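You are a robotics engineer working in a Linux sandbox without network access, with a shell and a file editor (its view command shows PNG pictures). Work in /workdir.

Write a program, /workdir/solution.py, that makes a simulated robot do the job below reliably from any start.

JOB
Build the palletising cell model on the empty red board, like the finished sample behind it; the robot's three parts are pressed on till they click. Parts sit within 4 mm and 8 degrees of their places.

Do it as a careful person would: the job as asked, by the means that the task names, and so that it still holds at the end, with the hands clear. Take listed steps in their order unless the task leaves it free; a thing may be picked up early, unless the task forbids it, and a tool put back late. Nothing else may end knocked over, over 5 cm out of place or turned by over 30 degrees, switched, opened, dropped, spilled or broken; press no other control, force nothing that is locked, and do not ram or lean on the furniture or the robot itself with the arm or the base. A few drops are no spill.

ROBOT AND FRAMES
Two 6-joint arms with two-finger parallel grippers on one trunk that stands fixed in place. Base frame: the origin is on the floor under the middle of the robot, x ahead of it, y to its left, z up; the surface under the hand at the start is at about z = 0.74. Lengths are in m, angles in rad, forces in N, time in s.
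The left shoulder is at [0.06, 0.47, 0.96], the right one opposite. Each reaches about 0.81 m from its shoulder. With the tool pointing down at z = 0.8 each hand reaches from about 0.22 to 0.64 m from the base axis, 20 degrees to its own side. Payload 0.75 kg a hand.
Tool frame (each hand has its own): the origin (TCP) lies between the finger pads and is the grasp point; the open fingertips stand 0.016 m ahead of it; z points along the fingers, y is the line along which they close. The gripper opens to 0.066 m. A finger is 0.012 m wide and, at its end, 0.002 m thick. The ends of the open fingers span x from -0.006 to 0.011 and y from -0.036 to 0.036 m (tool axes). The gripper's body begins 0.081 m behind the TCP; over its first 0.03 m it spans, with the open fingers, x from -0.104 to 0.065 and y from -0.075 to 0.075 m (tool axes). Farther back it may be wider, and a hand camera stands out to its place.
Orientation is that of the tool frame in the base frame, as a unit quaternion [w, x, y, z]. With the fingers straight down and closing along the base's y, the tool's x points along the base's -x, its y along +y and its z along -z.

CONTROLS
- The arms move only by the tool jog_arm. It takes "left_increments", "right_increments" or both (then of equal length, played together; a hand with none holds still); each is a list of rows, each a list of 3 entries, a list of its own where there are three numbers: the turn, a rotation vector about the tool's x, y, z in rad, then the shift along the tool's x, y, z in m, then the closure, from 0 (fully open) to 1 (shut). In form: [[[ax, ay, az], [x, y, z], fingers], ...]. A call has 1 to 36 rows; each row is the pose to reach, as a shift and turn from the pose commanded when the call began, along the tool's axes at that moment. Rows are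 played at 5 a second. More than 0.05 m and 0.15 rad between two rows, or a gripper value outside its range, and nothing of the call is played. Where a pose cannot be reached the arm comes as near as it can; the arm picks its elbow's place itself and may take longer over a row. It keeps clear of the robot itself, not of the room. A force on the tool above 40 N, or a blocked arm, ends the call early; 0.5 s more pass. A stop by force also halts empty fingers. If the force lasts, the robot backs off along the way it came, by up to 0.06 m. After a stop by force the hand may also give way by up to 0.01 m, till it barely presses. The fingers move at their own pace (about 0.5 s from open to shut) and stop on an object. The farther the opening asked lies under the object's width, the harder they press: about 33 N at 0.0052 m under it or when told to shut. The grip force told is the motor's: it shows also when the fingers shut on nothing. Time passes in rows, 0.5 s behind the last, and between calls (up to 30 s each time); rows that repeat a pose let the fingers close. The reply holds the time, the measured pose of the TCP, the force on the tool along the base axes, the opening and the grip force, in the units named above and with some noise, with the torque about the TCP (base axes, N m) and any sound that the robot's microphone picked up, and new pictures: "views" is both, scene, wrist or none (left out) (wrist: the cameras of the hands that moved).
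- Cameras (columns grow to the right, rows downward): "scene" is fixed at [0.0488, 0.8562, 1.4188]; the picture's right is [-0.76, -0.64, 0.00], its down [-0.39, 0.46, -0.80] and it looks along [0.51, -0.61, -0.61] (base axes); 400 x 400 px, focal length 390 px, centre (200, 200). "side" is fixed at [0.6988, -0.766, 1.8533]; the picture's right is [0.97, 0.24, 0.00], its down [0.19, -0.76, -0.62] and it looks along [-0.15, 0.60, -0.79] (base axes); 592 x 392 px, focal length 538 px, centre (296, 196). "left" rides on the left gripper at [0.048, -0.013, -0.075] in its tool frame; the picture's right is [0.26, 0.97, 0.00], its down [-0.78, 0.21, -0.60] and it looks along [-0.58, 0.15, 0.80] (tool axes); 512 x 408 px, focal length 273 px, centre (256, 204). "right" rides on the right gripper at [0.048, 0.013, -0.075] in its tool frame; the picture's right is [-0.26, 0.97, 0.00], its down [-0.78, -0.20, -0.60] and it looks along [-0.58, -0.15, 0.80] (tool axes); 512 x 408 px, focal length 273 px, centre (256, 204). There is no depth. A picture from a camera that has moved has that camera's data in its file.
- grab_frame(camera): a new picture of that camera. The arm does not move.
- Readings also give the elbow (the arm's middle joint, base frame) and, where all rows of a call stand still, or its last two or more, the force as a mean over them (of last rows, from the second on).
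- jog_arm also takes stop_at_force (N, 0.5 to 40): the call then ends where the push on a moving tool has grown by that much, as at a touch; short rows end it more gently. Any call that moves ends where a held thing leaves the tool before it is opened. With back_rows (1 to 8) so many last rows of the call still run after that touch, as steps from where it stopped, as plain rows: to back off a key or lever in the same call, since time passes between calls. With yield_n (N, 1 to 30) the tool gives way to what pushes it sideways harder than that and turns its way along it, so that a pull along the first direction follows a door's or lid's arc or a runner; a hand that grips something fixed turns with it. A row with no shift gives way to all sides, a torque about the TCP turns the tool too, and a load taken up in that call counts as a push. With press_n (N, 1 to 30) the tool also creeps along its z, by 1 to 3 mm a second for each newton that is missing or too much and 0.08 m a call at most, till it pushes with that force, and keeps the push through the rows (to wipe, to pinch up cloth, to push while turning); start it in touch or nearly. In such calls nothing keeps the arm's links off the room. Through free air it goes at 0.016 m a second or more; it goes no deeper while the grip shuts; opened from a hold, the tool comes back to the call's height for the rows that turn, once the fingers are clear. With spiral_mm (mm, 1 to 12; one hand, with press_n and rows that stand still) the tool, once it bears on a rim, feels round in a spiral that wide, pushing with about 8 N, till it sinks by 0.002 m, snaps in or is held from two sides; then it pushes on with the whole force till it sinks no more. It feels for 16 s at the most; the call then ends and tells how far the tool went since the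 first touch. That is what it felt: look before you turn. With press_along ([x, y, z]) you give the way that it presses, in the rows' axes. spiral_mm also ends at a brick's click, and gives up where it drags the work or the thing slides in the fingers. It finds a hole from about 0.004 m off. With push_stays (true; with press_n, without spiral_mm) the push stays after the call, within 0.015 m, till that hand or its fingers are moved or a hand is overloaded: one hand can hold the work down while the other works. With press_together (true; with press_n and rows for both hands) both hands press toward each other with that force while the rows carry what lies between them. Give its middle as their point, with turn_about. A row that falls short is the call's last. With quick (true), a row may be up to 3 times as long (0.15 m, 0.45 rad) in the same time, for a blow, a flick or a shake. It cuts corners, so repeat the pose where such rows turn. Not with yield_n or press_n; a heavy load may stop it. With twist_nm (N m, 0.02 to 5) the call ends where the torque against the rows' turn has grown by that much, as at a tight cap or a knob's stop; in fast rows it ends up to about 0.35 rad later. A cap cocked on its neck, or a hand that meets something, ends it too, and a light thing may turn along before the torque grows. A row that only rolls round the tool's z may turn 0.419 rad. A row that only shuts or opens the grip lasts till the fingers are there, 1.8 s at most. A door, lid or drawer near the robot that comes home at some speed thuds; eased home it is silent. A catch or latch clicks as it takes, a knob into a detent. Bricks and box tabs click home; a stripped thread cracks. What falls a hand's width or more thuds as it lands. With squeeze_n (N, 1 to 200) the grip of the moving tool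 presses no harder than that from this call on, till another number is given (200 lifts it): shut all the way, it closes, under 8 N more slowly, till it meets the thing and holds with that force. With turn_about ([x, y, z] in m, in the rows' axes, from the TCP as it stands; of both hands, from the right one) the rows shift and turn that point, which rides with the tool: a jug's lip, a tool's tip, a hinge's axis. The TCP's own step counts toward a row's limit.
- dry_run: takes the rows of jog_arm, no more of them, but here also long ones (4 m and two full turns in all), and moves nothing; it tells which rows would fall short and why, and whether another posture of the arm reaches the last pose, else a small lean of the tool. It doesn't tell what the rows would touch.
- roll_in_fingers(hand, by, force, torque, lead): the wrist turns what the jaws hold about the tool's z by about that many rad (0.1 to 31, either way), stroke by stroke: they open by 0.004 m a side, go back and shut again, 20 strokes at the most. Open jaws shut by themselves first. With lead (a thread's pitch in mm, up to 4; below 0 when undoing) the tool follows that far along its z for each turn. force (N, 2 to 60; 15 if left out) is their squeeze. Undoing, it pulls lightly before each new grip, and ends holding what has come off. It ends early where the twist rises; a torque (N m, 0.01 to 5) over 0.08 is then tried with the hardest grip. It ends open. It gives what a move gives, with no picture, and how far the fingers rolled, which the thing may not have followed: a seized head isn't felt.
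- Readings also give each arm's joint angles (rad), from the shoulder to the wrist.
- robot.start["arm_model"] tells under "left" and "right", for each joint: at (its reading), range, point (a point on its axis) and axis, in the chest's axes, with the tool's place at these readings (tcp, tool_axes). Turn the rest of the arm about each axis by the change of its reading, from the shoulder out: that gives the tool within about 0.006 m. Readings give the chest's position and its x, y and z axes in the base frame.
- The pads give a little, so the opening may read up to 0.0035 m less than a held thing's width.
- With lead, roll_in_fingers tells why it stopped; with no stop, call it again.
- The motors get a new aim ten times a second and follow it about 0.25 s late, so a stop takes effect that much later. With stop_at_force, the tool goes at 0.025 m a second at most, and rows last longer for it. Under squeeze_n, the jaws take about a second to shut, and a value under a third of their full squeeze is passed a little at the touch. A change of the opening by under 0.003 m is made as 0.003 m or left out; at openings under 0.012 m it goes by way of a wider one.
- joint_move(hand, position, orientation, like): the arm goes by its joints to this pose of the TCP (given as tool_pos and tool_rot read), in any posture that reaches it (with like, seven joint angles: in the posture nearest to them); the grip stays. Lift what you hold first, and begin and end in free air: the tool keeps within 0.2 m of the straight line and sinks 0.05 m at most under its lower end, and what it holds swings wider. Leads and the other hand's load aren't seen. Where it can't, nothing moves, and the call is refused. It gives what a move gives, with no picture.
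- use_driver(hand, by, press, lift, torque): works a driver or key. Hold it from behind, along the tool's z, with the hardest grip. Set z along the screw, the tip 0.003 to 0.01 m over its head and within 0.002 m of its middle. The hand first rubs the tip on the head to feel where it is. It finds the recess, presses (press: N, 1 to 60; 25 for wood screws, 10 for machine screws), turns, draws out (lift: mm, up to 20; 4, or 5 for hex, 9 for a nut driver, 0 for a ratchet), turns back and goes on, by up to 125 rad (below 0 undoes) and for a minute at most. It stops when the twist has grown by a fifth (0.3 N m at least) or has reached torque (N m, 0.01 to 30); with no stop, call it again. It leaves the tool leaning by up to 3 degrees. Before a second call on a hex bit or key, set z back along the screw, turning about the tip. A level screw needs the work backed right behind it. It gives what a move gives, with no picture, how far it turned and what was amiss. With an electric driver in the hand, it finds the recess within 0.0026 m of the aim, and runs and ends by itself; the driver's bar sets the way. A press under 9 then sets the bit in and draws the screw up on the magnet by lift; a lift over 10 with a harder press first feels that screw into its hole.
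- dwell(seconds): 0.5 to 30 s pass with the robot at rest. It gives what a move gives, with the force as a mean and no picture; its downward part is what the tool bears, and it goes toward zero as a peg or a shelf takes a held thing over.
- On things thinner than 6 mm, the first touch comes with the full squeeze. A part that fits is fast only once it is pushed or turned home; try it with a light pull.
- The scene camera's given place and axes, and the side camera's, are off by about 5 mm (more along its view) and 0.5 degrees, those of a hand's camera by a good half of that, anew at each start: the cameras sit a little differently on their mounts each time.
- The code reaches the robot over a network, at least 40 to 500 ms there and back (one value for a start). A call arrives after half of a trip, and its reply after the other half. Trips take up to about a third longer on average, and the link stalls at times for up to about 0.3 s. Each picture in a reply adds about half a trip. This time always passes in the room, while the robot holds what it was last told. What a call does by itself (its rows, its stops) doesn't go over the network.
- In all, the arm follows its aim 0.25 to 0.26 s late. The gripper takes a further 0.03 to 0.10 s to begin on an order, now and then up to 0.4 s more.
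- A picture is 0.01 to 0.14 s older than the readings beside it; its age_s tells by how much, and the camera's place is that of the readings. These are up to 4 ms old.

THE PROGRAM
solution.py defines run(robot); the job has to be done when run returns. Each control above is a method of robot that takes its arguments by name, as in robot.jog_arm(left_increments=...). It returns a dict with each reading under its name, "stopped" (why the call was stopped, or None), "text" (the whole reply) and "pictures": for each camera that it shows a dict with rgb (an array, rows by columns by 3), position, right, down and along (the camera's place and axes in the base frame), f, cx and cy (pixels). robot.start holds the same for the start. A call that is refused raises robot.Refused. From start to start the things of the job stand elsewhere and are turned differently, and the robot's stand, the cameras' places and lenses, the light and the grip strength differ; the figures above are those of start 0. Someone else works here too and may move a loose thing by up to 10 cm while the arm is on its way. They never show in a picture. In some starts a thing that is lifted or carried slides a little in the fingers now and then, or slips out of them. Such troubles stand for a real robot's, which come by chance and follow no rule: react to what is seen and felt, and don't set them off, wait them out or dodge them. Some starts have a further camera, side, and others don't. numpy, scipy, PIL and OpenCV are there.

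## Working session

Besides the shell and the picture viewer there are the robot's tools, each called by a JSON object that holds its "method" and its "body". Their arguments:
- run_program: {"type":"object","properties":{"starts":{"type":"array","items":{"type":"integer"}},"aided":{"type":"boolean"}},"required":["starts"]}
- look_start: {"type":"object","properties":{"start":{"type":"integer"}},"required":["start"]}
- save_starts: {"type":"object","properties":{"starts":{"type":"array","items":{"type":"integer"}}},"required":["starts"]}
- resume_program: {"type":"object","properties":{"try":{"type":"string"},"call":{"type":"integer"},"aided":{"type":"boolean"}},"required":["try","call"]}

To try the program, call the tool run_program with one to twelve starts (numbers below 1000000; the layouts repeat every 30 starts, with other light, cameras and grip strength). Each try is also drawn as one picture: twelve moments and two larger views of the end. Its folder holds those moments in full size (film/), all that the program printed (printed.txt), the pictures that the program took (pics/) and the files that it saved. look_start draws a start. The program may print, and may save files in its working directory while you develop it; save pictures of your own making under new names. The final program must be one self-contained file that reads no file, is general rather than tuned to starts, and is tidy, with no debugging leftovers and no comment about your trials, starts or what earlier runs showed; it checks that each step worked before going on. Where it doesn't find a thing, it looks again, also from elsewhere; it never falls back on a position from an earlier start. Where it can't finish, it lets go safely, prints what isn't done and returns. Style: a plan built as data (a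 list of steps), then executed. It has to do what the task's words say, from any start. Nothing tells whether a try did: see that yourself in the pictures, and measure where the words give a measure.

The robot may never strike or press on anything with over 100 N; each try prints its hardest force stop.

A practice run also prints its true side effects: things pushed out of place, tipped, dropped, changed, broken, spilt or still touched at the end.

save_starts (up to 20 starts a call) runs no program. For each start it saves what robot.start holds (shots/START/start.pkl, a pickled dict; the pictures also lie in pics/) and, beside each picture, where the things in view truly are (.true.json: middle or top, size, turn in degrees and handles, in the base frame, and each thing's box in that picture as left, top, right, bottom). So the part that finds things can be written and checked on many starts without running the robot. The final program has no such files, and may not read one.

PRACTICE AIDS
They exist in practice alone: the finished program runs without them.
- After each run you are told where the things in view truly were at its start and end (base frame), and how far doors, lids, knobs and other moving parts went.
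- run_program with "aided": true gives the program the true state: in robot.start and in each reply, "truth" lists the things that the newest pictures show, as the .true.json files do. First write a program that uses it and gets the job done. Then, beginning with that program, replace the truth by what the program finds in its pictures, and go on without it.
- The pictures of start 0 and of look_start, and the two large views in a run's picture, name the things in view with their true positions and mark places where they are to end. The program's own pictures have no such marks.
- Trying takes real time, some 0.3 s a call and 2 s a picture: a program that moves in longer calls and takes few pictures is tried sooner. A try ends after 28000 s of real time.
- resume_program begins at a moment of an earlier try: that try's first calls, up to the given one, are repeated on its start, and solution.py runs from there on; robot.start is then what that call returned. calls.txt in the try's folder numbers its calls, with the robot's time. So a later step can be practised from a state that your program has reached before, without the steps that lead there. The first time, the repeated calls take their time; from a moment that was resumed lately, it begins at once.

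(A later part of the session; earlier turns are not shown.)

```bash
cd /workdir && cat src/a_geom.py src/b_vision.py src/c_search.py
```

```text
import copy
import functools
import itertools
import math
from collections import Counter, namedtuple

import cv2
import numpy as np
from scipy.linalg import block_diag
from scipy.spatial import ConvexHull
from scipy.spatial.transform import Rotation

MM = 0.001
DEG = math.pi / 180
X, Y, Z = np.eye(3)


class Trouble(Exception):
    """A move or a check did not work out; the step is taken up again from a new look."""


# ---------------------------------------------------------------- poses

def rot(vector):
    return cv2.Rodrigues(np.asarray(vector, float))[0]


def rot_y(a):
    c, s = math.cos(a), math.sin(a)
    return np.array([[c, 0, s], [0, 1, 0], [-s, 0, c]])


def rot_z(a):
    c, s = math.cos(a), math.sin(a)
    return np.array([[c, -s, 0], [s, c, 0], [0, 0, 1]])


def rotvec(R):
    return Rotation.from_matrix(R).as_rotvec()


def pose(R=np.eye(3), p=(0, 0, 0)):
    T = np.eye(4)
    T[:3, :3], T[:3, 3] = R, p
    return T


def inv(T):
    return pose(T[:3, :3].T, -T[:3, :3].T @ T[:3, 3])


def apply(T, points):
    return points @ T[:3, :3].T + T[:3, 3]


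def shifted(T, offset):
    return pose(T[:3, :3], T[:3, 3] + offset)


def nudged(T, twist):
    """T turned about its own origin by twist[:3] and shifted by twist[3:], in base axes."""
    return pose(rot(twist[:3]) @ T[:3, :3], T[:3, 3] + twist[3:])


def twist_between(A, B):
    return np.r_[rotvec(B[:3, :3] @ A[:3, :3].T), B[:3, 3] - A[:3, 3]]


def blend(A, B, t):
    return nudged(A, t * twist_between(A, B))


def unit(v):
    return v / (np.linalg.norm(v, axis=-1, keepdims=True) + 1e-12)


def norm(v):
    return float(np.linalg.norm(v))


def skew(v):
    return np.array([[0, -v[2], v[1]], [v[2], 0, -v[0]], [-v[1], v[0], 0]])


def turn_onto(a, b):
    """The smallest rotation that takes the direction a to b."""
    axis = np.cross(a, b)
    if norm(axis) < 1e-9:
        return np.eye(3) if a @ b > 0 else rot(math.pi * unit(np.cross(a, [0.6, 0.48, 0.64])))
    return rot(unit(axis) * math.atan2(norm(axis), a @ b))


def wrap(a):
    return (a + math.pi) % (2 * math.pi) - math.pi


# ---------------------------------------------------------------- shapes

PAINTS = {
    "unknown": (0, 0, 0), "table": (150, 122, 84), "red": (160, 60, 68), "slate": (72, 76, 86),
    "black": (32, 32, 35), "cream": (180, 180, 158), "grey": (150, 150, 142),
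    "cheese": (190, 145, 70), "yellow": (180, 145, 30), "white": (175, 175, 180),
    "green": (35, 125, 60), "amber": (190, 130, 25), "steel": (115, 118, 128), "finger": (0, 0, 0),
}
PAINT = {name: i for i, name in enumerate(PAINTS)}
PAINT_RGB = np.array(list(PAINTS.values()), float)


def ring(r, n=24):
    a = np.arange(n) * 2 * math.pi / n
    return r * np.c_[np.cos(a), np.sin(a)]


def oblong(x, y, key=0.0):
    """A rectangle's corners, anticlockwise; key cuts the corner at +x, -y."""
    x, y = x / 2, y / 2
    cut = [(x - key, -y), (x, key - y)] if key else [(x, -y)]
    return np.array([(x, y), (-x, y), (-x, -y)] + cut)


def grown(outline, by):
    along = unit(np.roll(outline, -1, 0) - outline)
    out = np.c_[along[:, 1], -along[:, 0]]
    before = np.roll(out, 1, 0)
    return outline + by * (out + before) / (1 + (out * before).sum(1, keepdims=True))


def loft(*levels):
    return np.vstack([np.c_[outline, np.full(len(outline), z)] for outline, z in levels])


def prism(outline, z0, z1):
    return loft((outline, z0), (outline, z1))


def across(outline, half):
    """A prism along y whose outline is given in x and z."""
    return prism(np.asarray(outline, float), -half, half)[:, [0, 2, 1]]


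def box(x0, x1, y0, y1, z0, z1):
    return np.array(list(itertools.product((x0, x1), (y0, y1), (z0, z1))), float)


def walls(inner, thick, z0, z1, lead, drop):
    """The wall round a hole, as convex pieces; its mouth at z1 has a lead-in."""
    outer = grown(inner, thick)
    levels = [(inner, z0), (outer, z0), (outer, z1), (grown(inner, lead), z1),
              (inner, z1 - math.copysign(drop, z1 - z0))]
    return [loft(*[(o[[i - 1, i]], z) for o, z in levels]) for i in range(len(inner))]


def painted(paint, pieces, at=(0, 0)):
    return [(paint, p + [at[0], at[1], 0]) for p in pieces]


class Shape:
    """A union of convex pieces, each given as a paint and corners in mm."""

    def __init__(self, pieces):
        self.paint = np.array([PAINT[paint] for paint, _ in pieces])
        self.pieces = [corners * MM for _, corners in pieces]
        self.corners = np.vstack(self.pieces)
        stops = np.cumsum([len(corners) for corners in self.pieces])
        self.slices = [slice(stop - len(corners), stop) for stop, corners in zip(stops, self.pieces)]
        planes, edges, first = [], [], 0
        for k, corners in enumerate(self.pieces):
            hull = ConvexHull(corners)
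            faces = hull.equations
            alike = np.abs(faces[:, None] - faces[None]).max(2) < 1e-6
            planes.append(faces[np.unique(alike.argmax(1))])
            for f, others in enumerate(hull.neighbors):
                for corner, g in enumerate(others):
                    if g > f and not alike[f, g]:
                        ends = np.delete(hull.simplices[f], corner) + first
                        edges.append([*ends, k, *faces[f, :3], *faces[g, :3]])
            first += len(corners)
        self.planes = planes
        edges = np.array(edges)
        self.ends, self.edge_piece = edges[:, :2].astype(int), edges[:, 2].astype(int)
        self.sides = edges[:, 3:].reshape(-1, 2, 3)
        self.sharp = (self.sides[:, 0] * self.sides[:, 1]).sum(1) < math.cos(35 * DEG)
        self.low = np.array([c.min(0) for c in self.pieces])
        self.high = np.array([c.max(0) for c in self.pieces])
        self.middle = (self.corners.min(0) + self.corners.max(0)) / 2
        self.radius = np.linalg.norm(self.corners - self.middle, axis=1).max()

    def skin(self, spacing):
        """Points all over the surface, about that far apart."""
        points = []
        for corners in self.pieces:
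            for a, b, c in corners[ConvexHull(corners).simplices]:
                n = math.ceil(2 * max(norm(b - a), norm(c - a), norm(c - b)) / spacing)
                i, j = np.tril_indices(n + 1)
                points.append(a + np.outer(i - j, b - a) / n + np.outer(j, c - a) / n)
        points = np.vstack(points)
        cells = np.round(points / spacing).astype(int)
        outer_first = np.argsort(-np.linalg.norm(points - self.middle, axis=1))
        return points[outer_first[np.unique(cells[outer_first], axis=0, return_index=True)[1]]]

    def cast(self, origin, rays):
        """Where rays from origin first meet the shape: depth, paint and surface normal."""
        depth, paint, normal = np.full(len(rays), np.inf), np.zeros(len(rays), int), np.zeros_like(rays)
        to = (self.low + self.high) / 2 - origin
        reach = (to ** 2).sum(1) - ((self.high - self.low) ** 2).sum(1) / 4
        towards = unit(rays) @ to.T
        near = (reach < 0) | (towards > np.sqrt(np.maximum(reach, 0)))
        for k in np.flatnonzero(near.any(0)):
            i, planes = np.flatnonzero(near[:, k]), self.planes[k]
            rate = rays[i] @ planes[:, :3].T + 1e-15
            t = -(planes[:, :3] @ origin + planes[:, 3]) / rate
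            entering = np.where(rate < 0, t, -np.inf)
            enter = entering.max(1)
            hit = (enter > 0) & (enter < np.where(rate > 0, t, np.inf).min(1)) & (enter < depth[i])
            i = i[hit]
            depth[i], paint[i], normal[i] = enter[hit], self.paint[k], planes[entering[hit].argmax(1), :3]
        return depth, paint, normal

    def distance(self, points, limit):
        """A lower bound of each point's distance from the shape (negative inside), up to limit."""
        out = np.full(len(points), limit)
        close = np.flatnonzero(((points - self.middle) ** 2).sum(1) < (self.radius + limit) ** 2)
        points = points[close]
        for planes, low, high in zip(self.planes, self.low, self.high):
            apart = np.maximum(low - points, points - high).max(1)
            near = apart < limit
            if near.any():
                i = close[near]
                d = (points[near] @ planes[:, :3].T + planes[:, 3]).max(1)
                out[i] = np.minimum(out[i], np.maximum(d, apart[near]))
        return out


# ---------------------------------------------------------------- seeing edges

TABLE_Z = 0.74
Outline = namedtuple("Outline", "points normals contrast weight where")
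Match = namedtuple("Match", "pose share count info pull")


class Picture:
    """One picture, with the camera's pose as it is believed to be."""

    def __init__(self, data):
        self.rgb = np.asarray(data["rgb"], np.uint8)
        axes = np.array([data["right"], data["down"], data["along"]], float).T
        self.camera = pose(Rotation.from_matrix(axes).as_matrix(), data["position"])
        self.f = data["f"]
        self.centre = np.array([data["cx"], data["cy"]]) - 0.5
        self.size = np.array(self.rgb.shape[1::-1])

    def project(self, points):
        p = apply(inv(self.camera), points)
        return p[..., :2] / np.maximum(p[..., 2:], 1e-3) * self.f + self.centre, p[..., 2]

    def rays(self, pixels):
        return np.c_[(pixels - self.centre) / self.f, np.ones(len(pixels))] @ self.camera[:3, :3].T

    def on_level(self, pixels, z):
        rays = self.rays(pixels)
        return self.camera[:3, 3] + rays * ((z - self.camera[2, 3]) / np.minimum(rays[:, 2:], -1e-3))

    def inside(self, pixels, margin=3):
        return ((pixels >= margin) & (pixels <= self.size - 1 - margin)).all(-1)

    def sample(self, pixels, image):
        pixels = pixels.astype(np.float32)
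        return cv2.remap(image, pixels[..., 0], pixels[..., 1], cv2.INTER_LINEAR, borderMode=cv2.BORDER_REPLICATE)

    def cast(self, pixels, scene):
        """What a scene of (shape, pose) shows at these pixels: depth, paint, normal, index."""
        rays, eye = self.rays(pixels), self.camera[:3, 3]
        paint = np.where(-rays[:, 2] * 0.7 > eye[2] - TABLE_Z, PAINT["table"], PAINT["unknown"])
        depth, normal, index = np.full(len(rays), 9.0), np.tile(Z, (len(rays), 1)), np.full(len(rays), -1)
        for k, (shape, T) in enumerate(scene):
            d, p, n = shape.cast(apply(inv(T), eye), rays @ T[:3, :3])
            hit = d < depth
            depth[hit], paint[hit], normal[hit], index[hit] = d[hit], p[hit], n[hit] @ T[:3, :3].T, k
        return depth, paint, normal, index


def outline(picture, shape, T, others, step=3.0):
    """Points on the shape's edges that show in the picture, and the change of colour due there."""
    eye = apply(inv(T), picture.camera[:3, 3])
    a, b = shape.corners[shape.ends[:, 0]], shape.corners[shape.ends[:, 1]]
    facing = (shape.sides * (eye - a)[:, None]).sum(2) > 0
    (pa, za), (pb, zb) = picture.project(apply(T, a)), picture.project(apply(T, b))
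    length = np.minimum(np.linalg.norm(pb - pa, axis=1), 900)
    used = ((facing[:, 0] != facing[:, 1]) | (shape.sharp & facing[:, 0])) & (np.maximum(za, zb) > 0.02)
    counts = np.where(used & (length > 0.7), np.maximum(1, np.round(length / step)), 0).astype(int)
    edge = np.repeat(np.arange(len(a)), counts)
    t = (np.arange(len(edge)) - np.repeat(np.cumsum(counts) - counts, counts) + 0.5) / counts[edge]
    points = a[edge] + t[:, None] * (b - a)[edge]
    pixels, depth = picture.project(apply(T, points))
    along = unit(picture.project(apply(T, points + 1e-3 * (b - a)[edge]))[0] - pixels)
    keep = np.flatnonzero(picture.inside(pixels) & (depth > 0.02))
    normals = np.c_[along[:, 1], -along[:, 0]]
    scene = [(shape, T)] + list(others)

    def both_sides(offset):
        sides = pixels[keep] + offset * np.array([-1, 1])[:, None, None] * normals[keep]
        return [v.reshape(2, len(keep), *v.shape[1:]) for v in picture.cast(sides.reshape(-1, 2), scene)]

    d, paint, n, index = both_sides(0.03)
    gap = np.abs(d - depth[keep])
    apart = (paint[0] != paint[1]) | ((n[0] * n[1]).sum(1) < math.cos(35 * DEG)) | (gap.max(0) > 6 * MM)
    real = apart & (gap.min(0) < 1.5 * MM) & (d.min(0) > depth[keep] - 1.5 * MM) & (index == 0).any(0)
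    keep, paint = keep[real], paint[:, real]
    _, wide, _, index = both_sides(1.5)
    known = (wide != PAINT["unknown"]).all(0) & (wide != PAINT["finger"]).all(0)
    contrast = (PAINT_RGB[wide[1]] - PAINT_RGB[wide[0]]) * known[:, None]
    weight = np.where(paint[0] == paint[1], 0.35, 1.0) * np.where((wide == paint).all(0), 1.0, 0.3)
    weight *= np.minimum(1, length[edge[keep]] / counts[edge[keep]] / step)
    if PAINT["finger"] not in shape.paint:
        weight[(wide == PAINT["finger"]).any(0)] = 0
    ok = weight > 0
    keep = keep[ok]
    return Outline(points[keep], normals[keep], contrast[ok], weight[ok], (edge[keep], t[keep]))


HUE_FIRST = np.eye(3) - 0.55 / 3


def edge_peaks(picture, pixels, normals, contrast, reach, most=4):
    """The best steps of colour across each outline point: their offsets and merits (0 to 1)."""
    t = np.arange(-reach - 1.5, reach + 1.51, 0.5)
    line = pixels[:, None] + t[None, :, None] * normals[:, None]
    side = np.c_[-normals[:, 1], normals[:, 0]][:, None]
    squared = np.square(picture.rgb, dtype=np.float32)
    profile = sum(picture.sample(line + s * side, squared) for s in (-1, 0, 1)) / 3
    step = (profile[:, 4:] + profile[:, 3:-1] - profile[:, 1:-3] - profile[:, :-4]) / 2
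    level = np.sqrt(profile[:, 2:-2])
    light, step = np.linalg.norm(step @ HUE_FIRST, axis=2), step / (2 * level + 1) @ HUE_FIRST
    size = np.linalg.norm(step, axis=2)
    agree = (step * unit(contrast @ HUE_FIRST)[:, None]).sum(2) / (size + 1e-6)
    gate = np.where(np.abs(contrast).sum(1, keepdims=True) > 60, np.clip(1.6 * agree, 0.03, 1), 0.7)
    merit = gate * size ** 2 / (size ** 2 + (3 + 0.06 * level.mean(2)) ** 2)
    left, mid, right = light[:, :-2], light[:, 1:-1], light[:, 2:]
    size = size[:, 1:-1] * ((mid > left) & (mid >= right))
    merit = merit[:, 1:-1] * (size > 2.5) * np.sqrt(size / (size.max(1, keepdims=True) + 1e-6))
    offset = t[3:-3] + 0.25 * np.clip((right - left) / np.maximum(2 * mid - left - right, 1e-6), -1, 1)
    best = np.argsort(-merit, axis=1)[:, :most]
    return np.take_along_axis(offset, best, 1), np.take_along_axis(merit, best, 1)


def edge_slopes(picture, T, points, normals):
    """How far each point moves along its normal (pixels) for a twist of T."""
    world = apply(T, points)
    p = apply(inv(picture.camera), world)
    pull = np.c_[normals, -(normals * p[:, :2]).sum(1) / p[:, 2]] * (picture.f / p[:, 2:]) @ picture.camera[:3, :3].T
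    return np.c_[np.cross(world - T[:3, 3], pull), pull]


def soft_choice(offsets, merits, at, sigma):
    """The offset each point is drawn to and how surely, with steps farther than sigma fading."""
    miss = offsets - at[:, None]
    w = merits * np.exp(-0.5 * (miss / sigma) ** 2)
    total = w.sum(1)
    return (w * miss).sum(1) / (total + 1e-9), total / (total + 0.15)


def fit(picture, shape, T, cov, others, reach=12, start=None):
    """The pose at which the shape's edges lie on the picture's, given a prior pose and covariance."""
    prior, stiffness = T, np.linalg.inv(cov)
    T = T if start is None else start
    stages = [r for r in (24, 12, 6) if r <= reach] + [3, 2]
    for r in stages:
        line = outline(picture, shape, T, others, 3.0 if r <= 3 else 5.0)
        if len(line.points) < 8:
            return Match(T, 0.0, 0.0, np.zeros((6, 6)), np.zeros(6))
        origin = picture.project(apply(T, line.points))[0]
        offsets, merits = edge_peaks(picture, origin, line.normals, line.contrast, r + 1)
        trust = line.weight / max(1.0, math.sqrt(line.weight.sum() / 12))
        for sigma in np.geomspace(r / 2, r / 4, 6):
            at = ((picture.project(apply(T, line.points))[0] - origin) * line.normals).sum(1)
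            miss, sure = soft_choice(offsets, merits, at, sigma)
            J = edge_slopes(picture, T, line.points, line.normals)
            w = trust * sure / (0.6 * sigma) ** 2
            info = J.T @ (w[:, None] * J)
            T = nudged(T, np.linalg.solve(info + stiffness, J.T @ (w * miss) - stiffness @ twist_between(prior, T)))
    found = (merits * np.exp(-0.5 * ((offsets - at[:, None]) / 0.8) ** 2)).max(1)
    temper = np.linalg.inv(np.eye(6) + info @ model_doubt(picture, T, apply(T, line.points)))
    pull = (info + stiffness) @ twist_between(prior, T)
    return Match(T, float(found @ line.weight / line.weight.sum()), float(line.weight.sum()), temper @ info, temper @ pull)


def model_doubt(picture, T, points):
    """The error that no number of edge points averages out, as the model and the blur are not exact."""
    centre = points.mean(0)
    sight = centre - picture.camera[:3, 3]
    size = max(norm(np.cross(points, unit(sight)).std(0)), 0.003)
    slip = 0.1 * MM + 0.15 * norm(sight) / picture.f
    return spread(slip / size, slip * np.array([0.7, 0.7, 0.7 * norm(sight) / size]), turn_onto(Z, unit(sight)), centre - T[:3, 3])


def spread(turn, shift, axes=np.eye(3), pivot=(0, 0, 0)):
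    """The covariance of a twist, from spreads about and along axes at a pivot (seen from the origin)."""
    A = np.block([[axes, np.zeros((3, 3))], [skew(pivot) @ axes, axes]])
    return A @ np.diag(np.r_[np.ones(3) * turn, np.ones(3) * shift] ** 2) @ A.T


# ---------------------------------------------------------------- seeing colours

def tones(rgb):
    """Brightness, redness and yellowness, on scales that shade and colour cast only shift."""
    r, g, b = np.moveaxis(np.log(np.asarray(rgb, np.float32) + 12), -1, 0)
    return np.stack([(r + g + b) / 3, r - g, g - b], -1)


TABLE_TONE = np.array([4.82, 0.19, 0.3], np.float32)
SHADES = {
    "table": ((0.05, 0, 0), (-0.7, 0, -0.03), 1), "red": ((-0.08, 0.65, -0.33), (-0.8, 0.58, -0.33), 2),
    "slate": ((-0.25, -0.21, -0.36), (-0.85, -0.19, -0.35), 1.2), "black": ((-0.7, -0.2, -0.34), (-1.6, -0.13, -0.29), 1.4),
    "cream": ((0.5, -0.16, -0.17), (-0.3, -0.11, -0.15), 1), "grey": ((0.48, -0.19, -0.24), (-0.35, -0.14, -0.19), 1),
    "cheese": ((0.34, -0.01, 0.06), (-0.35, 0.12, 0.3), 1.2), "yellow": ((0.1, -0.01, 0.72), (-0.85, 0.03, 0.85), 2.5),
    "white": ((0.55, -0.18, -0.3), (-0.2, -0.16, -0.27), 1), "green": ((0, -0.75, 0.35), (-0.5, -0.7, 0.3), 3),
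    "amber": ((0.1, 0.17, 0.7), (-0.4, 0.25, 0.8), 2), "steel": ((0.4, -0.2, -0.33), (-0.5, -0.19, -0.33), 1.2),
}
KIN = (("cream", "grey"), ("grey", "cream"), ("grey", "white"), ("white", "grey"), ("black", "slate"), ("black", "steel"),
       ("slate", "steel"), ("slate", "black"))
TONE_SPREAD = np.array([0.09, 0.03, 0.04], np.float32)


def table_tones(seen):
    """The tone that the bare table has, or would have, at each pixel."""
    small = cv2.resize(seen, (64, 51), interpolation=cv2.INTER_AREA)
    field = np.broadcast_to(TABLE_TONE, small.shape)
    for blur, allowed in ((30, (0.25, 0.06, 0.07)), (7, (0.18, 0.03, 0.035)), (4, (0.09, 0.025, 0.03))):
        weight = np.exp(-0.5 * (((small - field) / np.float32(allowed)) ** 2).sum(2, keepdims=True))
        total = cv2.GaussianBlur(weight, (0, 0), blur)[..., None] + 0.02
        field = field + cv2.GaussianBlur(weight * (small - field), (0, 0), blur) / total
    return cv2.resize(field, seen.shape[1::-1])


@functools.lru_cache(maxsize=1)
def likeness(picture):
    """For each paint, how well each pixel's colour goes with it (0 to 1), between its lit and shaded tone."""
    seen = tones(cv2.GaussianBlur(np.float32(picture.rgb), (0, 0), 0.7))
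    seen -= table_tones(seen)
    apart = np.full((len(PAINTS), *seen.shape[:2]), 1e4, np.float32)
    for paint, (lit, shaded, wider) in SHADES.items():
        scale = 1 / (TONE_SPREAD * np.float32([1, wider, wider ** 1.5]))
        off, span = (seen - np.float32(lit)) * scale, np.float32(np.subtract(shaded, lit)) * scale
        along = off @ span / (span @ span)
        apart[PAINT[paint]] = np.einsum("ijk,ijk->ij", off, off) - (span @ span) * (along ** 2 - (along - np.clip(along, 0, 1)) ** 2)
    apart = np.sqrt(np.maximum(apart, 0) + 1)
    like = np.exp(apart.min(0) - apart)
    for paint, kin in KIN:
        like[PAINT[paint]] = np.maximum(like[PAINT[paint]], 0.85 * np.exp(apart.min(0) - apart[PAINT[kin]]))
    return like


def sketch(picture, scene, canvas, corner=(0, 0)):
    """Paints a scene of (shape, pose) on the canvas, far pieces first."""
    pieces = []
    for shape, T in scene:
        pixels, depth = picture.project(apply(T, shape.corners))
        pixels = np.clip((pixels - corner) * 8, -40000, 40000).astype(np.int32)
        for paint, part in zip(shape.paint, shape.slices):
            if depth[part].max() > 0.02:
                pieces.append((depth[part].max(), paint, pixels[part]))
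    for _, paint, pixels in sorted(pieces, key=lambda piece: -piece[0]):
        cv2.fillConvexPoly(canvas, cv2.convexHull(pixels), int(paint), cv2.LINE_8, 3)
    return canvas


class Backdrop:
    """What a picture should show of the known scene, and how well its colours bear that out."""

    def __init__(self, picture, scene, shrink=1):
        self.picture, self.scene, self.like = picture, scene, likeness(picture)
        if shrink > 1:
            self.picture = picture = copy.copy(picture)
            picture.f, picture.size = picture.f / shrink, picture.size // shrink
            picture.centre = (picture.centre + 0.5) / shrink - 0.5
            self.like = np.array([cv2.resize(layer, picture.size, interpolation=cv2.INTER_AREA) for layer in self.like])
        self.paints = sketch(picture, scene, np.full(picture.size[::-1], PAINT["table"], np.uint8))
        self.usual = np.take_along_axis(self.like, self.paints[None], 0)[0]
        self.covered = cv2.dilate(np.uint8(self.paints == PAINT["finger"]), np.ones((3, 3), np.uint8)) > 0

    def blobs(self, paint):
        """Patches of that paint that the scene does not account for: their pixels, largest first."""
        near = np.ones((5, 5), np.uint8)
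        strange = (self.like[paint] > 0.7) & (self.usual < 0.4) & ~cv2.dilate(np.uint8(self.covered), near).astype(bool)
        for shown in np.unique(self.paints):
            strange &= ~((cv2.dilate(np.uint8(self.paints == shown), near) > 0) & (self.like[shown] > 0.6))
        strange = cv2.morphologyEx(np.uint8(strange), cv2.MORPH_OPEN, np.ones((3, 3), np.uint8))
        count, labels = cv2.connectedComponents(cv2.dilate(strange, near))
        rows, columns = np.nonzero(strange)
        patches = [np.c_[columns, rows][labels[rows, columns] == k] for k in range(1, count)]
        return sorted([patch for patch in patches if len(patch) > 25], key=len, reverse=True)

    def slide(self, shape, guesses, reach):
        """Each guessed pose, slid to where its colours match best, as (score, share of it that matches, pose)."""
        picture, eye, margin = self.picture, self.picture.camera[:3, 3], reach + 100
        far = norm(apply(guesses[0], shape.middle) - eye)
        nearer = [(s, T) for s, T in self.scene if norm(apply(T, s.middle) - eye) < far and 0.02 < s.high.max(0)[2]
                  and s.radius < 0.1]
        shown = (sketch(picture, nearer, np.zeros_like(self.paints)) == 0) & ~self.covered
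        paints = np.unique(shape.paint)
        gain = [np.pad((self.like[k] - self.usual) * shown, margin) for k in paints]
        stray, found = np.maximum(np.max(gain, 0), 0), []
        for T in guesses:
            pixels = picture.project(apply(T, shape.corners))[0]
            low = np.maximum(pixels.min(0) - 5, -99).astype(int)
            high = np.minimum(pixels.max(0) + 6, picture.size + 99).astype(int)
            if (high - low).min() < 4:
                continue
            drawn = sketch(picture, [(shape, T)], np.zeros((high - low)[::-1], np.uint8), low)
            rim = (cv2.dilate(drawn, np.ones((7, 7), np.uint8)) > 0) & (drawn == 0)
            window = tuple(slice(low[i] + margin - reach, high[i] + margin + reach) for i in (1, 0))
            layers = [(g, drawn == k) for g, k in zip(gain, paints)] + [(stray, -1.0 * rim)]
            score = sum(cv2.matchTemplate(g[window], t.astype(np.float32), cv2.TM_CCORR) for g, t in layers if t.any())
            _, best, _, at = cv2.minMaxLoc(np.float32(score))
            middle = apply(T, shape.middle)
            pixel, depth = picture.project(middle[None])
            pixel = pixel + at - reach
            there = picture.on_level(pixel, middle[2])[0] if eye[2] > middle[2] + 0.05 else eye + picture.rays(pixel)[0] * depth
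            found.append((best, best / max(1, (drawn > 0).sum()), shifted(T, there - middle)))
        return sorted(found, key=lambda f: -f[0])


def colour_evidence(picture, shape, poses, others):
    """For poses that look much alike: how well the pixels in which they differ go with each."""
    corners = picture.project(apply(poses[0], shape.corners))[0]
    low, high = np.maximum(corners.min(0) - 8, 1), np.minimum(corners.max(0) + 8, picture.size - 2)
    step = max(1, int((high - low).max() / 90))
    grid = np.stack(np.meshgrid(*[np.arange(int(a), int(b), step) for a, b in zip(low, high)]), -1).reshape(-1, 2)
    if not len(grid):
        return np.zeros(len(poses))
    paints = np.array([picture.cast(grid.astype(float), [(shape, T)] + others)[1] for T in poses])
    telling = (paints != paints[0]).any(0) & (paints != PAINT["unknown"]).all(0) & (paints != PAINT["finger"]).all(0)
    return likeness(picture)[paints[:, telling], grid[telling, 1], grid[telling, 0]].sum(1) * step
```

```bash
cd /workdir && cat src/d_models.py src/e_kinematics.py src/f_belief.py
```

```text
# ---------------------------------------------------------------- what the things look like (mm)

def at(x=0.0, y=0.0, z=0.0, yaw=0.0):
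    return pose(rot_z(yaw * DEG), np.array([x, y, z]) * MM)


def moved(pieces, T):
    return [(paint, apply(T, corners * MM) / MM) for paint, corners in pieces]


def chamfered(outline, z0, z1, below, above):
    return loft((grown(outline, -below), z0), (outline, z0 + below), (outline, z1 - above), (grown(outline, -above), z1))


def door_mark(outline, x, z):
    return across(outline + [x, z], 0.04) - [0, 15.98, 0]


WHEEL = painted("cheese", [loft(*[(ring(r, 32), z) for r, z in (
    (17.3, 0), (18.75, 3), (20.2, 7), (20.5, 12), (20.2, 17), (18.75, 21), (17.3, 24))])])
POST = painted("black", [chamfered(ring(4.95, 16), 0, 100, 0.9, 0)])
BEACON = painted("white", [chamfered(ring(6.05, 16), 0, 70, 0.9, 0)]) + [
    (paint, prism(ring(7.5, 16), z, z + 10)) for paint, z in (("green", 70), ("amber", 80), ("red", 90))]
PALLET = painted("black", [chamfered(oblong(56, 96), 0, 3, 0.8, 0), prism(oblong(56, 96), 11.2, 16)] + [
    box(-28, 28, y0, y1, 3, 11.2) for y0, y1 in ((-48, -32), (-8, 8), (32, 48))])
FENCE = painted("yellow", [chamfered(oblong(78, 8.9), 0, 15.9, 1.1, 0), prism(oblong(78, 8.9), 72.1, 82),
                           box(-39, -32.2, -4.45, 4.45, 15.9, 72.1), box(32.2, 39, -4.45, 4.45, 15.9, 72.1)])
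CABINET = (painted("grey", [chamfered(oblong(50, 32), 0, 86, 1.3, 0.7)])
           + painted("red", [door_mark(ring(5.7, 16), 11.1, 71.85)])
           + painted("black", [door_mark(oblong(2.95, 15.5), -17.1, 54.2)]
                     + [door_mark(oblong(26, 2), 3.65, 41.4 - 4.19 * i) for i in range(6)]))
BASE = (painted("black", [chamfered(oblong(46, 46, 9), 0, 13.6, 0.6, 0.7),
                          loft((ring(20.9), 13.6), (ring(18.95), 35.1), (ring(18.1), 35.9))])
        + painted("steel", [chamfered(oblong(15.9, 15.9, 4), 35.9, 47, 0, 1)]))
UPPER_ARM = (
    painted("cream", walls(oblong(16.9, 16.9, 4.2), 7, 12.2, 0, 1, 2.9) + [
        prism(ring(19.05), 12.2, 24.1), loft((oblong(29.4, 25.4), 24.1), (oblong(25.4, 25.4), 50)),
        loft((oblong(23.7, 19.4), 50), (oblong(23, 19.4) - [9.8, 0], 101.8))])
    + painted("black", [across(ring(10.9, 20) + [0, 40], 17.1)])
    + painted("steel", [chamfered(oblong(15.9, 12, 4), 101.8, 113, 0, 1)], (-9.8, 0)))
FOREARM = (
    painted("cream", walls(oblong(16.9, 13.2, 4.2), 5, 12.7, 0, 0.9, 2.9) + [
        across([(-13.5, 12.7), (13.4, 12.7), (28.9, 47.7), (-13.5, 43.8)], 11.1),
        across([(20, 31.5), (120, 36.7), (120, 48.8), (30, 47.8)], 7.6),
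        across(ring(9, 16) + [120, 42], 9.1), prism(ring(5.5, 12) + [120, 0], 34, 42)])
    + painted("black", [across(ring(9, 20) + [0, 30.1], 14.4), box(-27.6, -10, -8.9, 8.9, 20.5, 39.8),
                        box(115.1, 124.9, -18, 18, 11.2, 15.2)])
    + painted("steel", [prism(ring(4.8, 12), 15.2, 34)], (120, 0))
    + [piece for y in (-12.6, 12.6) for piece in
       painted("red", [loft((ring(5.2, 12), 0), (ring(2, 12), 4.5))], (120, y))
       + painted("amber", [prism(ring(1.8, 8), 4.5, 11.2)], (120, y))])

DECK = 16.0
MAGAZINE, PALLET_SEAT, BASE_SEAT, CABINET_SEAT, BEACON_SEAT = (-115, -45), (98, -35), (-12, -35), (-128, 72), (138, 90)
POST_SEATS = [np.add(MAGAZINE, 27.2 * rot_z(a * DEG)[:2, 0]) for a in (90, 210, 330)]
FENCE_SEATS = [(-40, 92, 0), (58, 92, 0), (154, 22, 90)]
FENCE_SLOT = painted("slate", walls(oblong(78.9, 9.8), 2.9, 0, 10.1, 1.3, 2.7))
BOARD = (
    painted("black", [prism(oblong(338.8, 218.6), 0, DECK - 0.2)])
    + painted("red", [prism(oblong(338.8, 218.6), DECK - 0.2, DECK)])
    + moved(painted("slate", [prism(ring(17.9), 0, 14.3)], MAGAZINE)
            + painted("slate", walls(ring(6.5, 12), 3, 0, 14, 0.9, 1.5), BEACON_SEAT)
            + painted("slate", walls(oblong(46.9, 46.9, 9.3), 2.9, 0, 10.1, 1.3, 2.2), BASE_SEAT)
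            + painted("slate", walls(oblong(56.8, 96.8), 3, 0, 5, 1.4, 2.1), PALLET_SEAT)
            + painted("slate", walls(oblong(51, 33), 2.85, 0, 10.2, 1.2, 2), CABINET_SEAT)
            + [p for seat in POST_SEATS for p in painted("slate", walls(ring(5.5, 12), 3, 0, 14.1, 0.9, 1.5), seat)]
            + [p for x, y, yaw in FENCE_SEATS for p in moved(FENCE_SLOT, at(x, y, 0, yaw))], at(z=DECK)))

RACK_DECK = 8.0
FENCE_RACK_SLOTS = [at(0, y, RACK_DECK) for y in (-50, 0, 50)]
FENCE_RACK = painted("slate", [prism(oblong(99.5, 149.5), 0, RACK_DECK)]) + [
    p for slot in FENCE_RACK_SLOTS for p in moved(FENCE_SLOT, slot)]
ROD_RACK_SLOTS = [at(x, 0, RACK_DECK) for x in (-72, -24, 24, 72)]
ROD_RACK = painted("slate", [prism(oblong(189, 43), 0, RACK_DECK)]) + [
    p for slot in ROD_RACK_SLOTS for p in moved(painted("slate", walls(ring(6.9, 12), 2.3, 0, 14, 1, 1.7)), slot)]
PLINTH_HEIGHT = 70.0
PLINTH = painted("white", [prism(oblong(360, 240), -PLINTH_HEIGHT, 0)])


def finger_pieces(opening):
    blade = np.array([(x, y, 15.55) for x in (8.76, -1.18) for y in (-0.1, 1.56)]
                     + [(-27.3, 7, -58.5), (-27.3, 24, -58.5), (20.9, 5.2, -43.5), (20.9, 26.5, -43.5)])
    root = np.vstack([across(ring(11.5, 12) + [17.4, -51.8], 9) + [0, 16, 0], box(-27, 18, 9, 26, -70, -69)])
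    return [("finger", (piece + [0, opening / MM / 2, 0]) * [1, side, 1]) for side in (1, -1) for piece in (blade, root)]


HAND_BODY = painted("finger", [box(-28, 28, -76, 76, -122, -69), box(-105, -28, -24, 24, -135, -78),
                               box(28, 66, -30, 30, -125, -82), box(-40, 40, -40, 40, -215, -122)])


# ---------------------------------------------------------------- the arms' geometry

SIDES = {"left": -1.0, "right": 1.0}
UPPER_LINK, FORE_LINK, HAND_LINK, ELBOW_OFFSET = 0.3059, 0.300, 0.200, 0.1965
JOINT_LOW = np.array([-3.054, -1.815, 0.035, -3.054, -1.832, -3.054])
JOINT_HIGH = np.array([3.054, 1.221, 3.106, 3.054, 2.199, 3.054])
FULL_OPENING = 0.066
Links = namedtuple("Links", "tool origins axes")


def shoulder(side):
    return np.array([0.06, -0.47 * side, 0.96])


def links(side, q):
    """The tool's pose and each joint's place and axis, for the joint angles q."""
    waist = rot_z(side * q[0])
    fore = waist @ rot_y(q[1] + q[2])
    rolled = fore @ rot_z(side * q[3])
    R = rolled @ rot_y(q[4]) @ rot_z(side * q[5])
    top = shoulder(side)
    elbow = top + UPPER_LINK * waist @ rot_y(q[1] + ELBOW_OFFSET)[:, 2]
    wrist = elbow + FORE_LINK * fore[:, 2]
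    return Links(pose(R, wrist + HAND_LINK * R[:, 2]), np.array([top, top, elbow, wrist, wrist, wrist]),
                 np.array([side * Z, waist[:, 1], waist[:, 1], side * fore[:, 2], rolled[:, 1], side * R[:, 2]]))


def jacobian(chain):
    return np.vstack([chain.axes.T, np.cross(chain.axes, chain.tool[:3, 3] - chain.origins).T])


def weight_torques(chain):
    """The torque that the arm's own weight puts on each joint."""
    elbow, wrist = chain.origins[2:4]
    hand = wrist + 0.1 * chain.tool[:3, 2]
    torques = np.zeros(6)
    for place, mass, joints in ((elbow, 0.6, 2), (wrist, 0.6, 3), (hand, 0.8, 6), (hand - 0.05 * chain.tool[:3, 0], 0.25, 6)):
        arm = place - chain.origins[:joints]
        torques[:joints] += 9.8 * mass * (arm[:, 0] * chain.axes[:joints, 1] - arm[:, 1] * chain.axes[:joints, 0])
    return torques


def solve_joints(side, T):
    """Joint angles for tool poses (any leading axes), for both wrist postures; nan where out of reach."""
    R = T[..., :3, :3]
    w = T[..., :3, 3] - HAND_LINK * R[..., 2] - shoulder(side)
    c = ((w ** 2).sum(-1) - UPPER_LINK ** 2 - FORE_LINK ** 2) / (2 * UPPER_LINK * FORE_LINK)
    bend = np.arccos(np.where(np.abs(c) < 1, c, np.nan))
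    turn = np.arctan2(w[..., 1], w[..., 0])
    lean = np.arctan2(np.hypot(w[..., 0], w[..., 1]), w[..., 2]) - np.arctan2(FORE_LINK * np.sin(bend), UPPER_LINK + FORE_LINK * c)
    ct, st, cp, sp = (v[..., None] for v in (np.cos(turn), np.sin(turn), np.cos(lean + bend), np.sin(lean + bend)))
    out, sideways = ct * R[..., 0, :] + st * R[..., 1, :], ct * R[..., 1, :] - st * R[..., 0, :]
    first, last = cp * out - sp * R[..., 2, :], sp * out + cp * R[..., 2, :]
    return np.stack([np.stack([
        side * turn, lean - ELBOW_OFFSET, bend + ELBOW_OFFSET,
        side * np.arctan2(flip * sideways[..., 2], flip * first[..., 2]), flip * np.arccos(np.clip(last[..., 2], -1, 1)),
        side * np.arctan2(flip * last[..., 1], -flip * last[..., 0])], -1) for flip in (1, -1)], -2)


def nearest_joints(side, T, near):
    q = solve_joints(side, T)
    q = near + wrap(q - near)
    return q[np.argmin(np.abs(q - near).sum(1))]


def joint_room(q):
    """How far the joints are from their limits; the elbow has to stay a little bent."""
    return np.nan_to_num(np.minimum(np.minimum(q - JOINT_LOW, JOINT_HIGH - q).min(-1), q[..., 2] - ELBOW_OFFSET - 0.12), nan=-1)


def nominal_mount(side):
    yaw, pitch = 14.85 * DEG, 36.62 * DEG
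    right = np.array([-side * math.sin(yaw), math.cos(yaw), 0])
    along = np.array([-math.sin(pitch) * math.cos(yaw), -side * math.sin(pitch) * math.sin(yaw), math.cos(pitch)])
    return pose(np.array([right, np.cross(along, right), along]).T, [0.0482, side * 0.0128, -0.0744])


@functools.lru_cache(maxsize=None)
def fingers(millimetres):
    return Shape(finger_pieces(millimetres * MM))


def find_mount(side, pictures):
    """Where a hand's camera sits, from the outline of the open fingers in its pictures."""
    shape, here, nominal = fingers(66), np.eye(4), nominal_mount(side)
    picture = copy.copy(pictures[0])
    picture.camera = nominal

    def blades(step):
        line = outline(picture, shape, here, [], step)
        keep = (line.weight > 0.7) & (shape.edge_piece[line.where[0]] % 2 == 0)
        pixels = picture.project(line.points[keep])[0]
        inward = picture.cast(pixels + line.normals[keep], [(shape, here)])[3] == 0
        return line.points[keep], pixels, line.normals[keep] * np.where(inward, -1, 1)[:, None]

    points, _, normals = blades(8.0)
    shifts = np.array(list(itertools.product(np.arange(-8, 8.1, 0.8), repeat=3))) * MM
    pixels = picture.project(points[None] - shifts[:, None])[0]
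    score = -0.003 * len(pictures) * ((shifts / (3 * MM)) ** 2).sum(1)
    for shot in pictures:
        grey = cv2.GaussianBlur(np.log(shot.rgb.max(2) + np.float32(10)), (0, 0), 1.5)
        score += np.tanh(2 * (shot.sample(pixels + 2 * normals, grey) - shot.sample(pixels - 2 * normals, grey))).mean(1)
    offset = np.r_[0, 0, 0, shifts[score.argmax()]]
    stiffness = np.linalg.inv(spread(0.25 * DEG, 3 * MM))
    for r in (5, 4, 3, 2, 2, 1.5, 1.5):
        picture.camera = nudged(nominal, offset)
        points, pixels, normals = blades(4.0)
        pull = edge_slopes(picture, here, points, normals)[:, 3:]
        J = -np.c_[np.cross(points - picture.camera[:3, 3], pull), pull]
        H, g = stiffness.copy(), -stiffness @ offset
        for shot in pictures:
            steps = edge_peaks(shot, pixels, normals, np.full((len(pixels), 3), 70.0), int(r) + 2)
            miss, sure = soft_choice(*steps, np.zeros(len(pixels)), r / 2)
            w = 1.2 * sure / r ** 2 / len(pictures)
            H, g = H + J.T @ (w[:, None] * J), g + J.T @ (w * miss)
        offset = offset + np.linalg.solve(H, g)
    return nudged(nominal, offset)


# ---------------------------------------------------------------- what is believed, and how surely

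def both(R):
    return np.kron(np.eye(2), R)


def lever(offset):
    """Takes a twist about one point to the same twist about a point at that offset."""
    return np.block([[np.eye(3), np.zeros((3, 3))], [-skew(offset), np.eye(3)]])


class Belief:
    """One Kalman filter over the errors of both arms, the cameras and all things."""

    def __init__(self):
        self.members, self.sizes, self.cov = [], [], np.zeros((0, 0))

    def slot(self, member):
        k = self.members.index(member)
        return sum(self.sizes[:k]) + np.arange(self.sizes[k])

    def add(self, member, cov):
        self.members.append(member)
        self.sizes.append(len(cov))
        self.cov = block_diag(self.cov, cov)

    def remove(self, member):
        rows, k = self.slot(member), self.members.index(member)
        self.cov = np.delete(np.delete(self.cov, rows, 0), rows, 1)
        del self.members[k], self.sizes[k]

    def columns(self, member, block):
        A = np.zeros((len(block), len(self.cov)))
        A[:, self.slot(member)] = block
        return A

    def doubt(self, A):
        return A @ self.cov @ A.T

    def learn(self, A, info, pull):
        """Takes in a measurement of A @ errors, given as information matrix and vector."""
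        gain = self.cov @ A.T
        temper = np.linalg.inv(np.eye(len(A)) + info @ A @ gain)
        self.cov -= gain @ temper @ info @ gain.T
        self.cov = (self.cov + self.cov.T) / 2
        for member, change in zip(self.members, np.split(gain @ temper @ pull, np.cumsum(self.sizes))):
            member.correct(change)


class Frame:
    """A pose in the belief. It rides with its parent (a hand or another frame), if it has one."""

    def __init__(self, belief, T, cov, parent=None):
        self.belief, self.parent = belief, parent
        self.local = inv(parent.pose) @ T if parent else T
        belief.add(self, both(T[:3, :3]).T @ cov @ both(T[:3, :3]))

    @property
    def pose(self):
        return self.parent.pose @ self.local if self.parent else self.local

    def correct(self, change):
        self.local = self.local @ pose(rot(change[:3]), change[3:])

    def slopes(self):
        T = self.pose
        return self.belief.columns(self, both(T[:3, :3])) + slopes_at(self.parent, T[:3, 3])

    def attach(self, parent):
        """From now on it rides with that parent."""
        T, rows, cov = self.pose, self.belief.slot(self), self.belief.cov
        A = both(T[:3, :3]).T @ (self.slopes() - slopes_at(parent, T[:3, 3]))
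        cov[rows] = A @ cov
        cov[:, rows] = cov @ A.T
        self.parent, self.local = parent, inv(parent.pose) @ T if parent else T

    def loosen(self, cov):
        """It may have moved by that much."""
        rows, R = self.belief.slot(self), both(self.pose[:3, :3])
        self.belief.cov[np.ix_(rows, rows)] += R.T @ cov @ R

    def turn(self, T):
        """It is the same pose, but counted in axes that are turned by T."""
        rows, cov, A = self.belief.slot(self), self.belief.cov, both(T[:3, :3]).T
        cov[rows] = A @ cov[rows]
        cov[:, rows] = cov[:, rows] @ A.T
        self.local = self.local @ T

    def put(self, T, cov, parent=None):
        """Forgets where it was."""
        self.belief.remove(self)
        Frame.__init__(self, self.belief, T, cov, parent)


def slopes_at(frame, point):
    """How a point that rides with the frame twists for each error in the belief."""
    return lever(point - frame.pose[:3, 3]) @ frame.slopes() if frame else 0.0


class Calibration:
    """How the hand truly lies, given the joint readings.

    Its state: joint offsets, flex under the arm's weight, a twist of the whole arm,
    a twist of the hand, and a remainder that holds only near the last posture.
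    """
    SPREAD = np.r_[[0.022] * 6, 0, 0.002, 0.004, 0.015, 0.01, 0.02, [0.035] * 3, [0.01] * 3,
                   [0.008] * 3, [0.002] * 3, [0.004] * 3, [0.001] * 3]
    REMAINDER = slice(24, 30)

    def __init__(self, belief, side):
        self.belief, self.side, self.pivot = belief, side, np.array([0.4, -0.2 * side, 0.9])
        self.state = np.zeros(30)
        belief.add(self, np.diag(self.SPREAD ** 2))

    def correct(self, change):
        self.state += change

    def frames(self):
        s = self.state
        return nudged(pose(p=self.pivot), s[12:18]) @ pose(p=-self.pivot), pose(rot(s[18:21]), s[21:24])

    def tool(self, q):
        s, (whole, hand) = self.state, self.frames()
        bent = q + s[:6] + s[6:12] * weight_torques(links(self.side, q))
        return nudged(whole @ links(self.side, bent).tool @ hand, s[self.REMAINDER])

    def slopes(self, q):
        chain = links(self.side, q)
        J, R, whole = jacobian(chain), chain.tool[:3, :3], lever(chain.tool[:3, 3] - self.pivot)
        return self.belief.columns(self, np.hstack([J, J * weight_torques(chain), whole, both(R), np.eye(6)]))

    def postures(self, T):
        """Roughly the joint readings that put the tool at the poses T."""
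        whole, hand = self.frames()
        typical = self.state[:6] + self.state[6:12] * [0, 9, 5, 0, 0.2, 0]
        return solve_joints(self.side, inv(whole) @ T @ inv(hand)) - typical

    def joints(self, T, q):
        """From the readings q to those that put the tool at T close by; at a joint's limit the tool leans instead."""
        weight = np.r_[[0.1] * 3, [1] * 3]
        low, high = JOINT_LOW + 0.025, JOINT_HIGH - 0.025
        low[2] = ELBOW_OFFSET - self.state[2] + 0.1
        for _ in range(4):
            J, miss = jacobian(links(self.side, q)) * weight[:, None], twist_between(self.tool(q), T) * weight
            step, free = np.zeros(6), np.ones(6, bool)
            for _ in range(2):
                step[free] = np.linalg.solve(J.T[free] @ J[:, free] + 1e-5 * np.eye(free.sum()),
                                             J.T[free] @ (miss - J[:, ~free] @ step[~free]))
                free &= (q + step > low) & (q + step < high)
                step = np.clip(q + step, low, high) - q
            q = q + step * min(1.0, 0.3 / (np.abs(step).max() + 1e-9))
        return q

    def moved_by(self, distance):
        keep = math.exp(-distance / 0.6)
        rows, cov = self.belief.slot(self)[self.REMAINDER], self.belief.cov
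        self.state[self.REMAINDER] *= keep
        cov[rows] *= keep
        cov[:, rows] *= keep
        cov[rows, rows] += (1.03 - keep ** 2) * self.SPREAD[self.REMAINDER] ** 2
```

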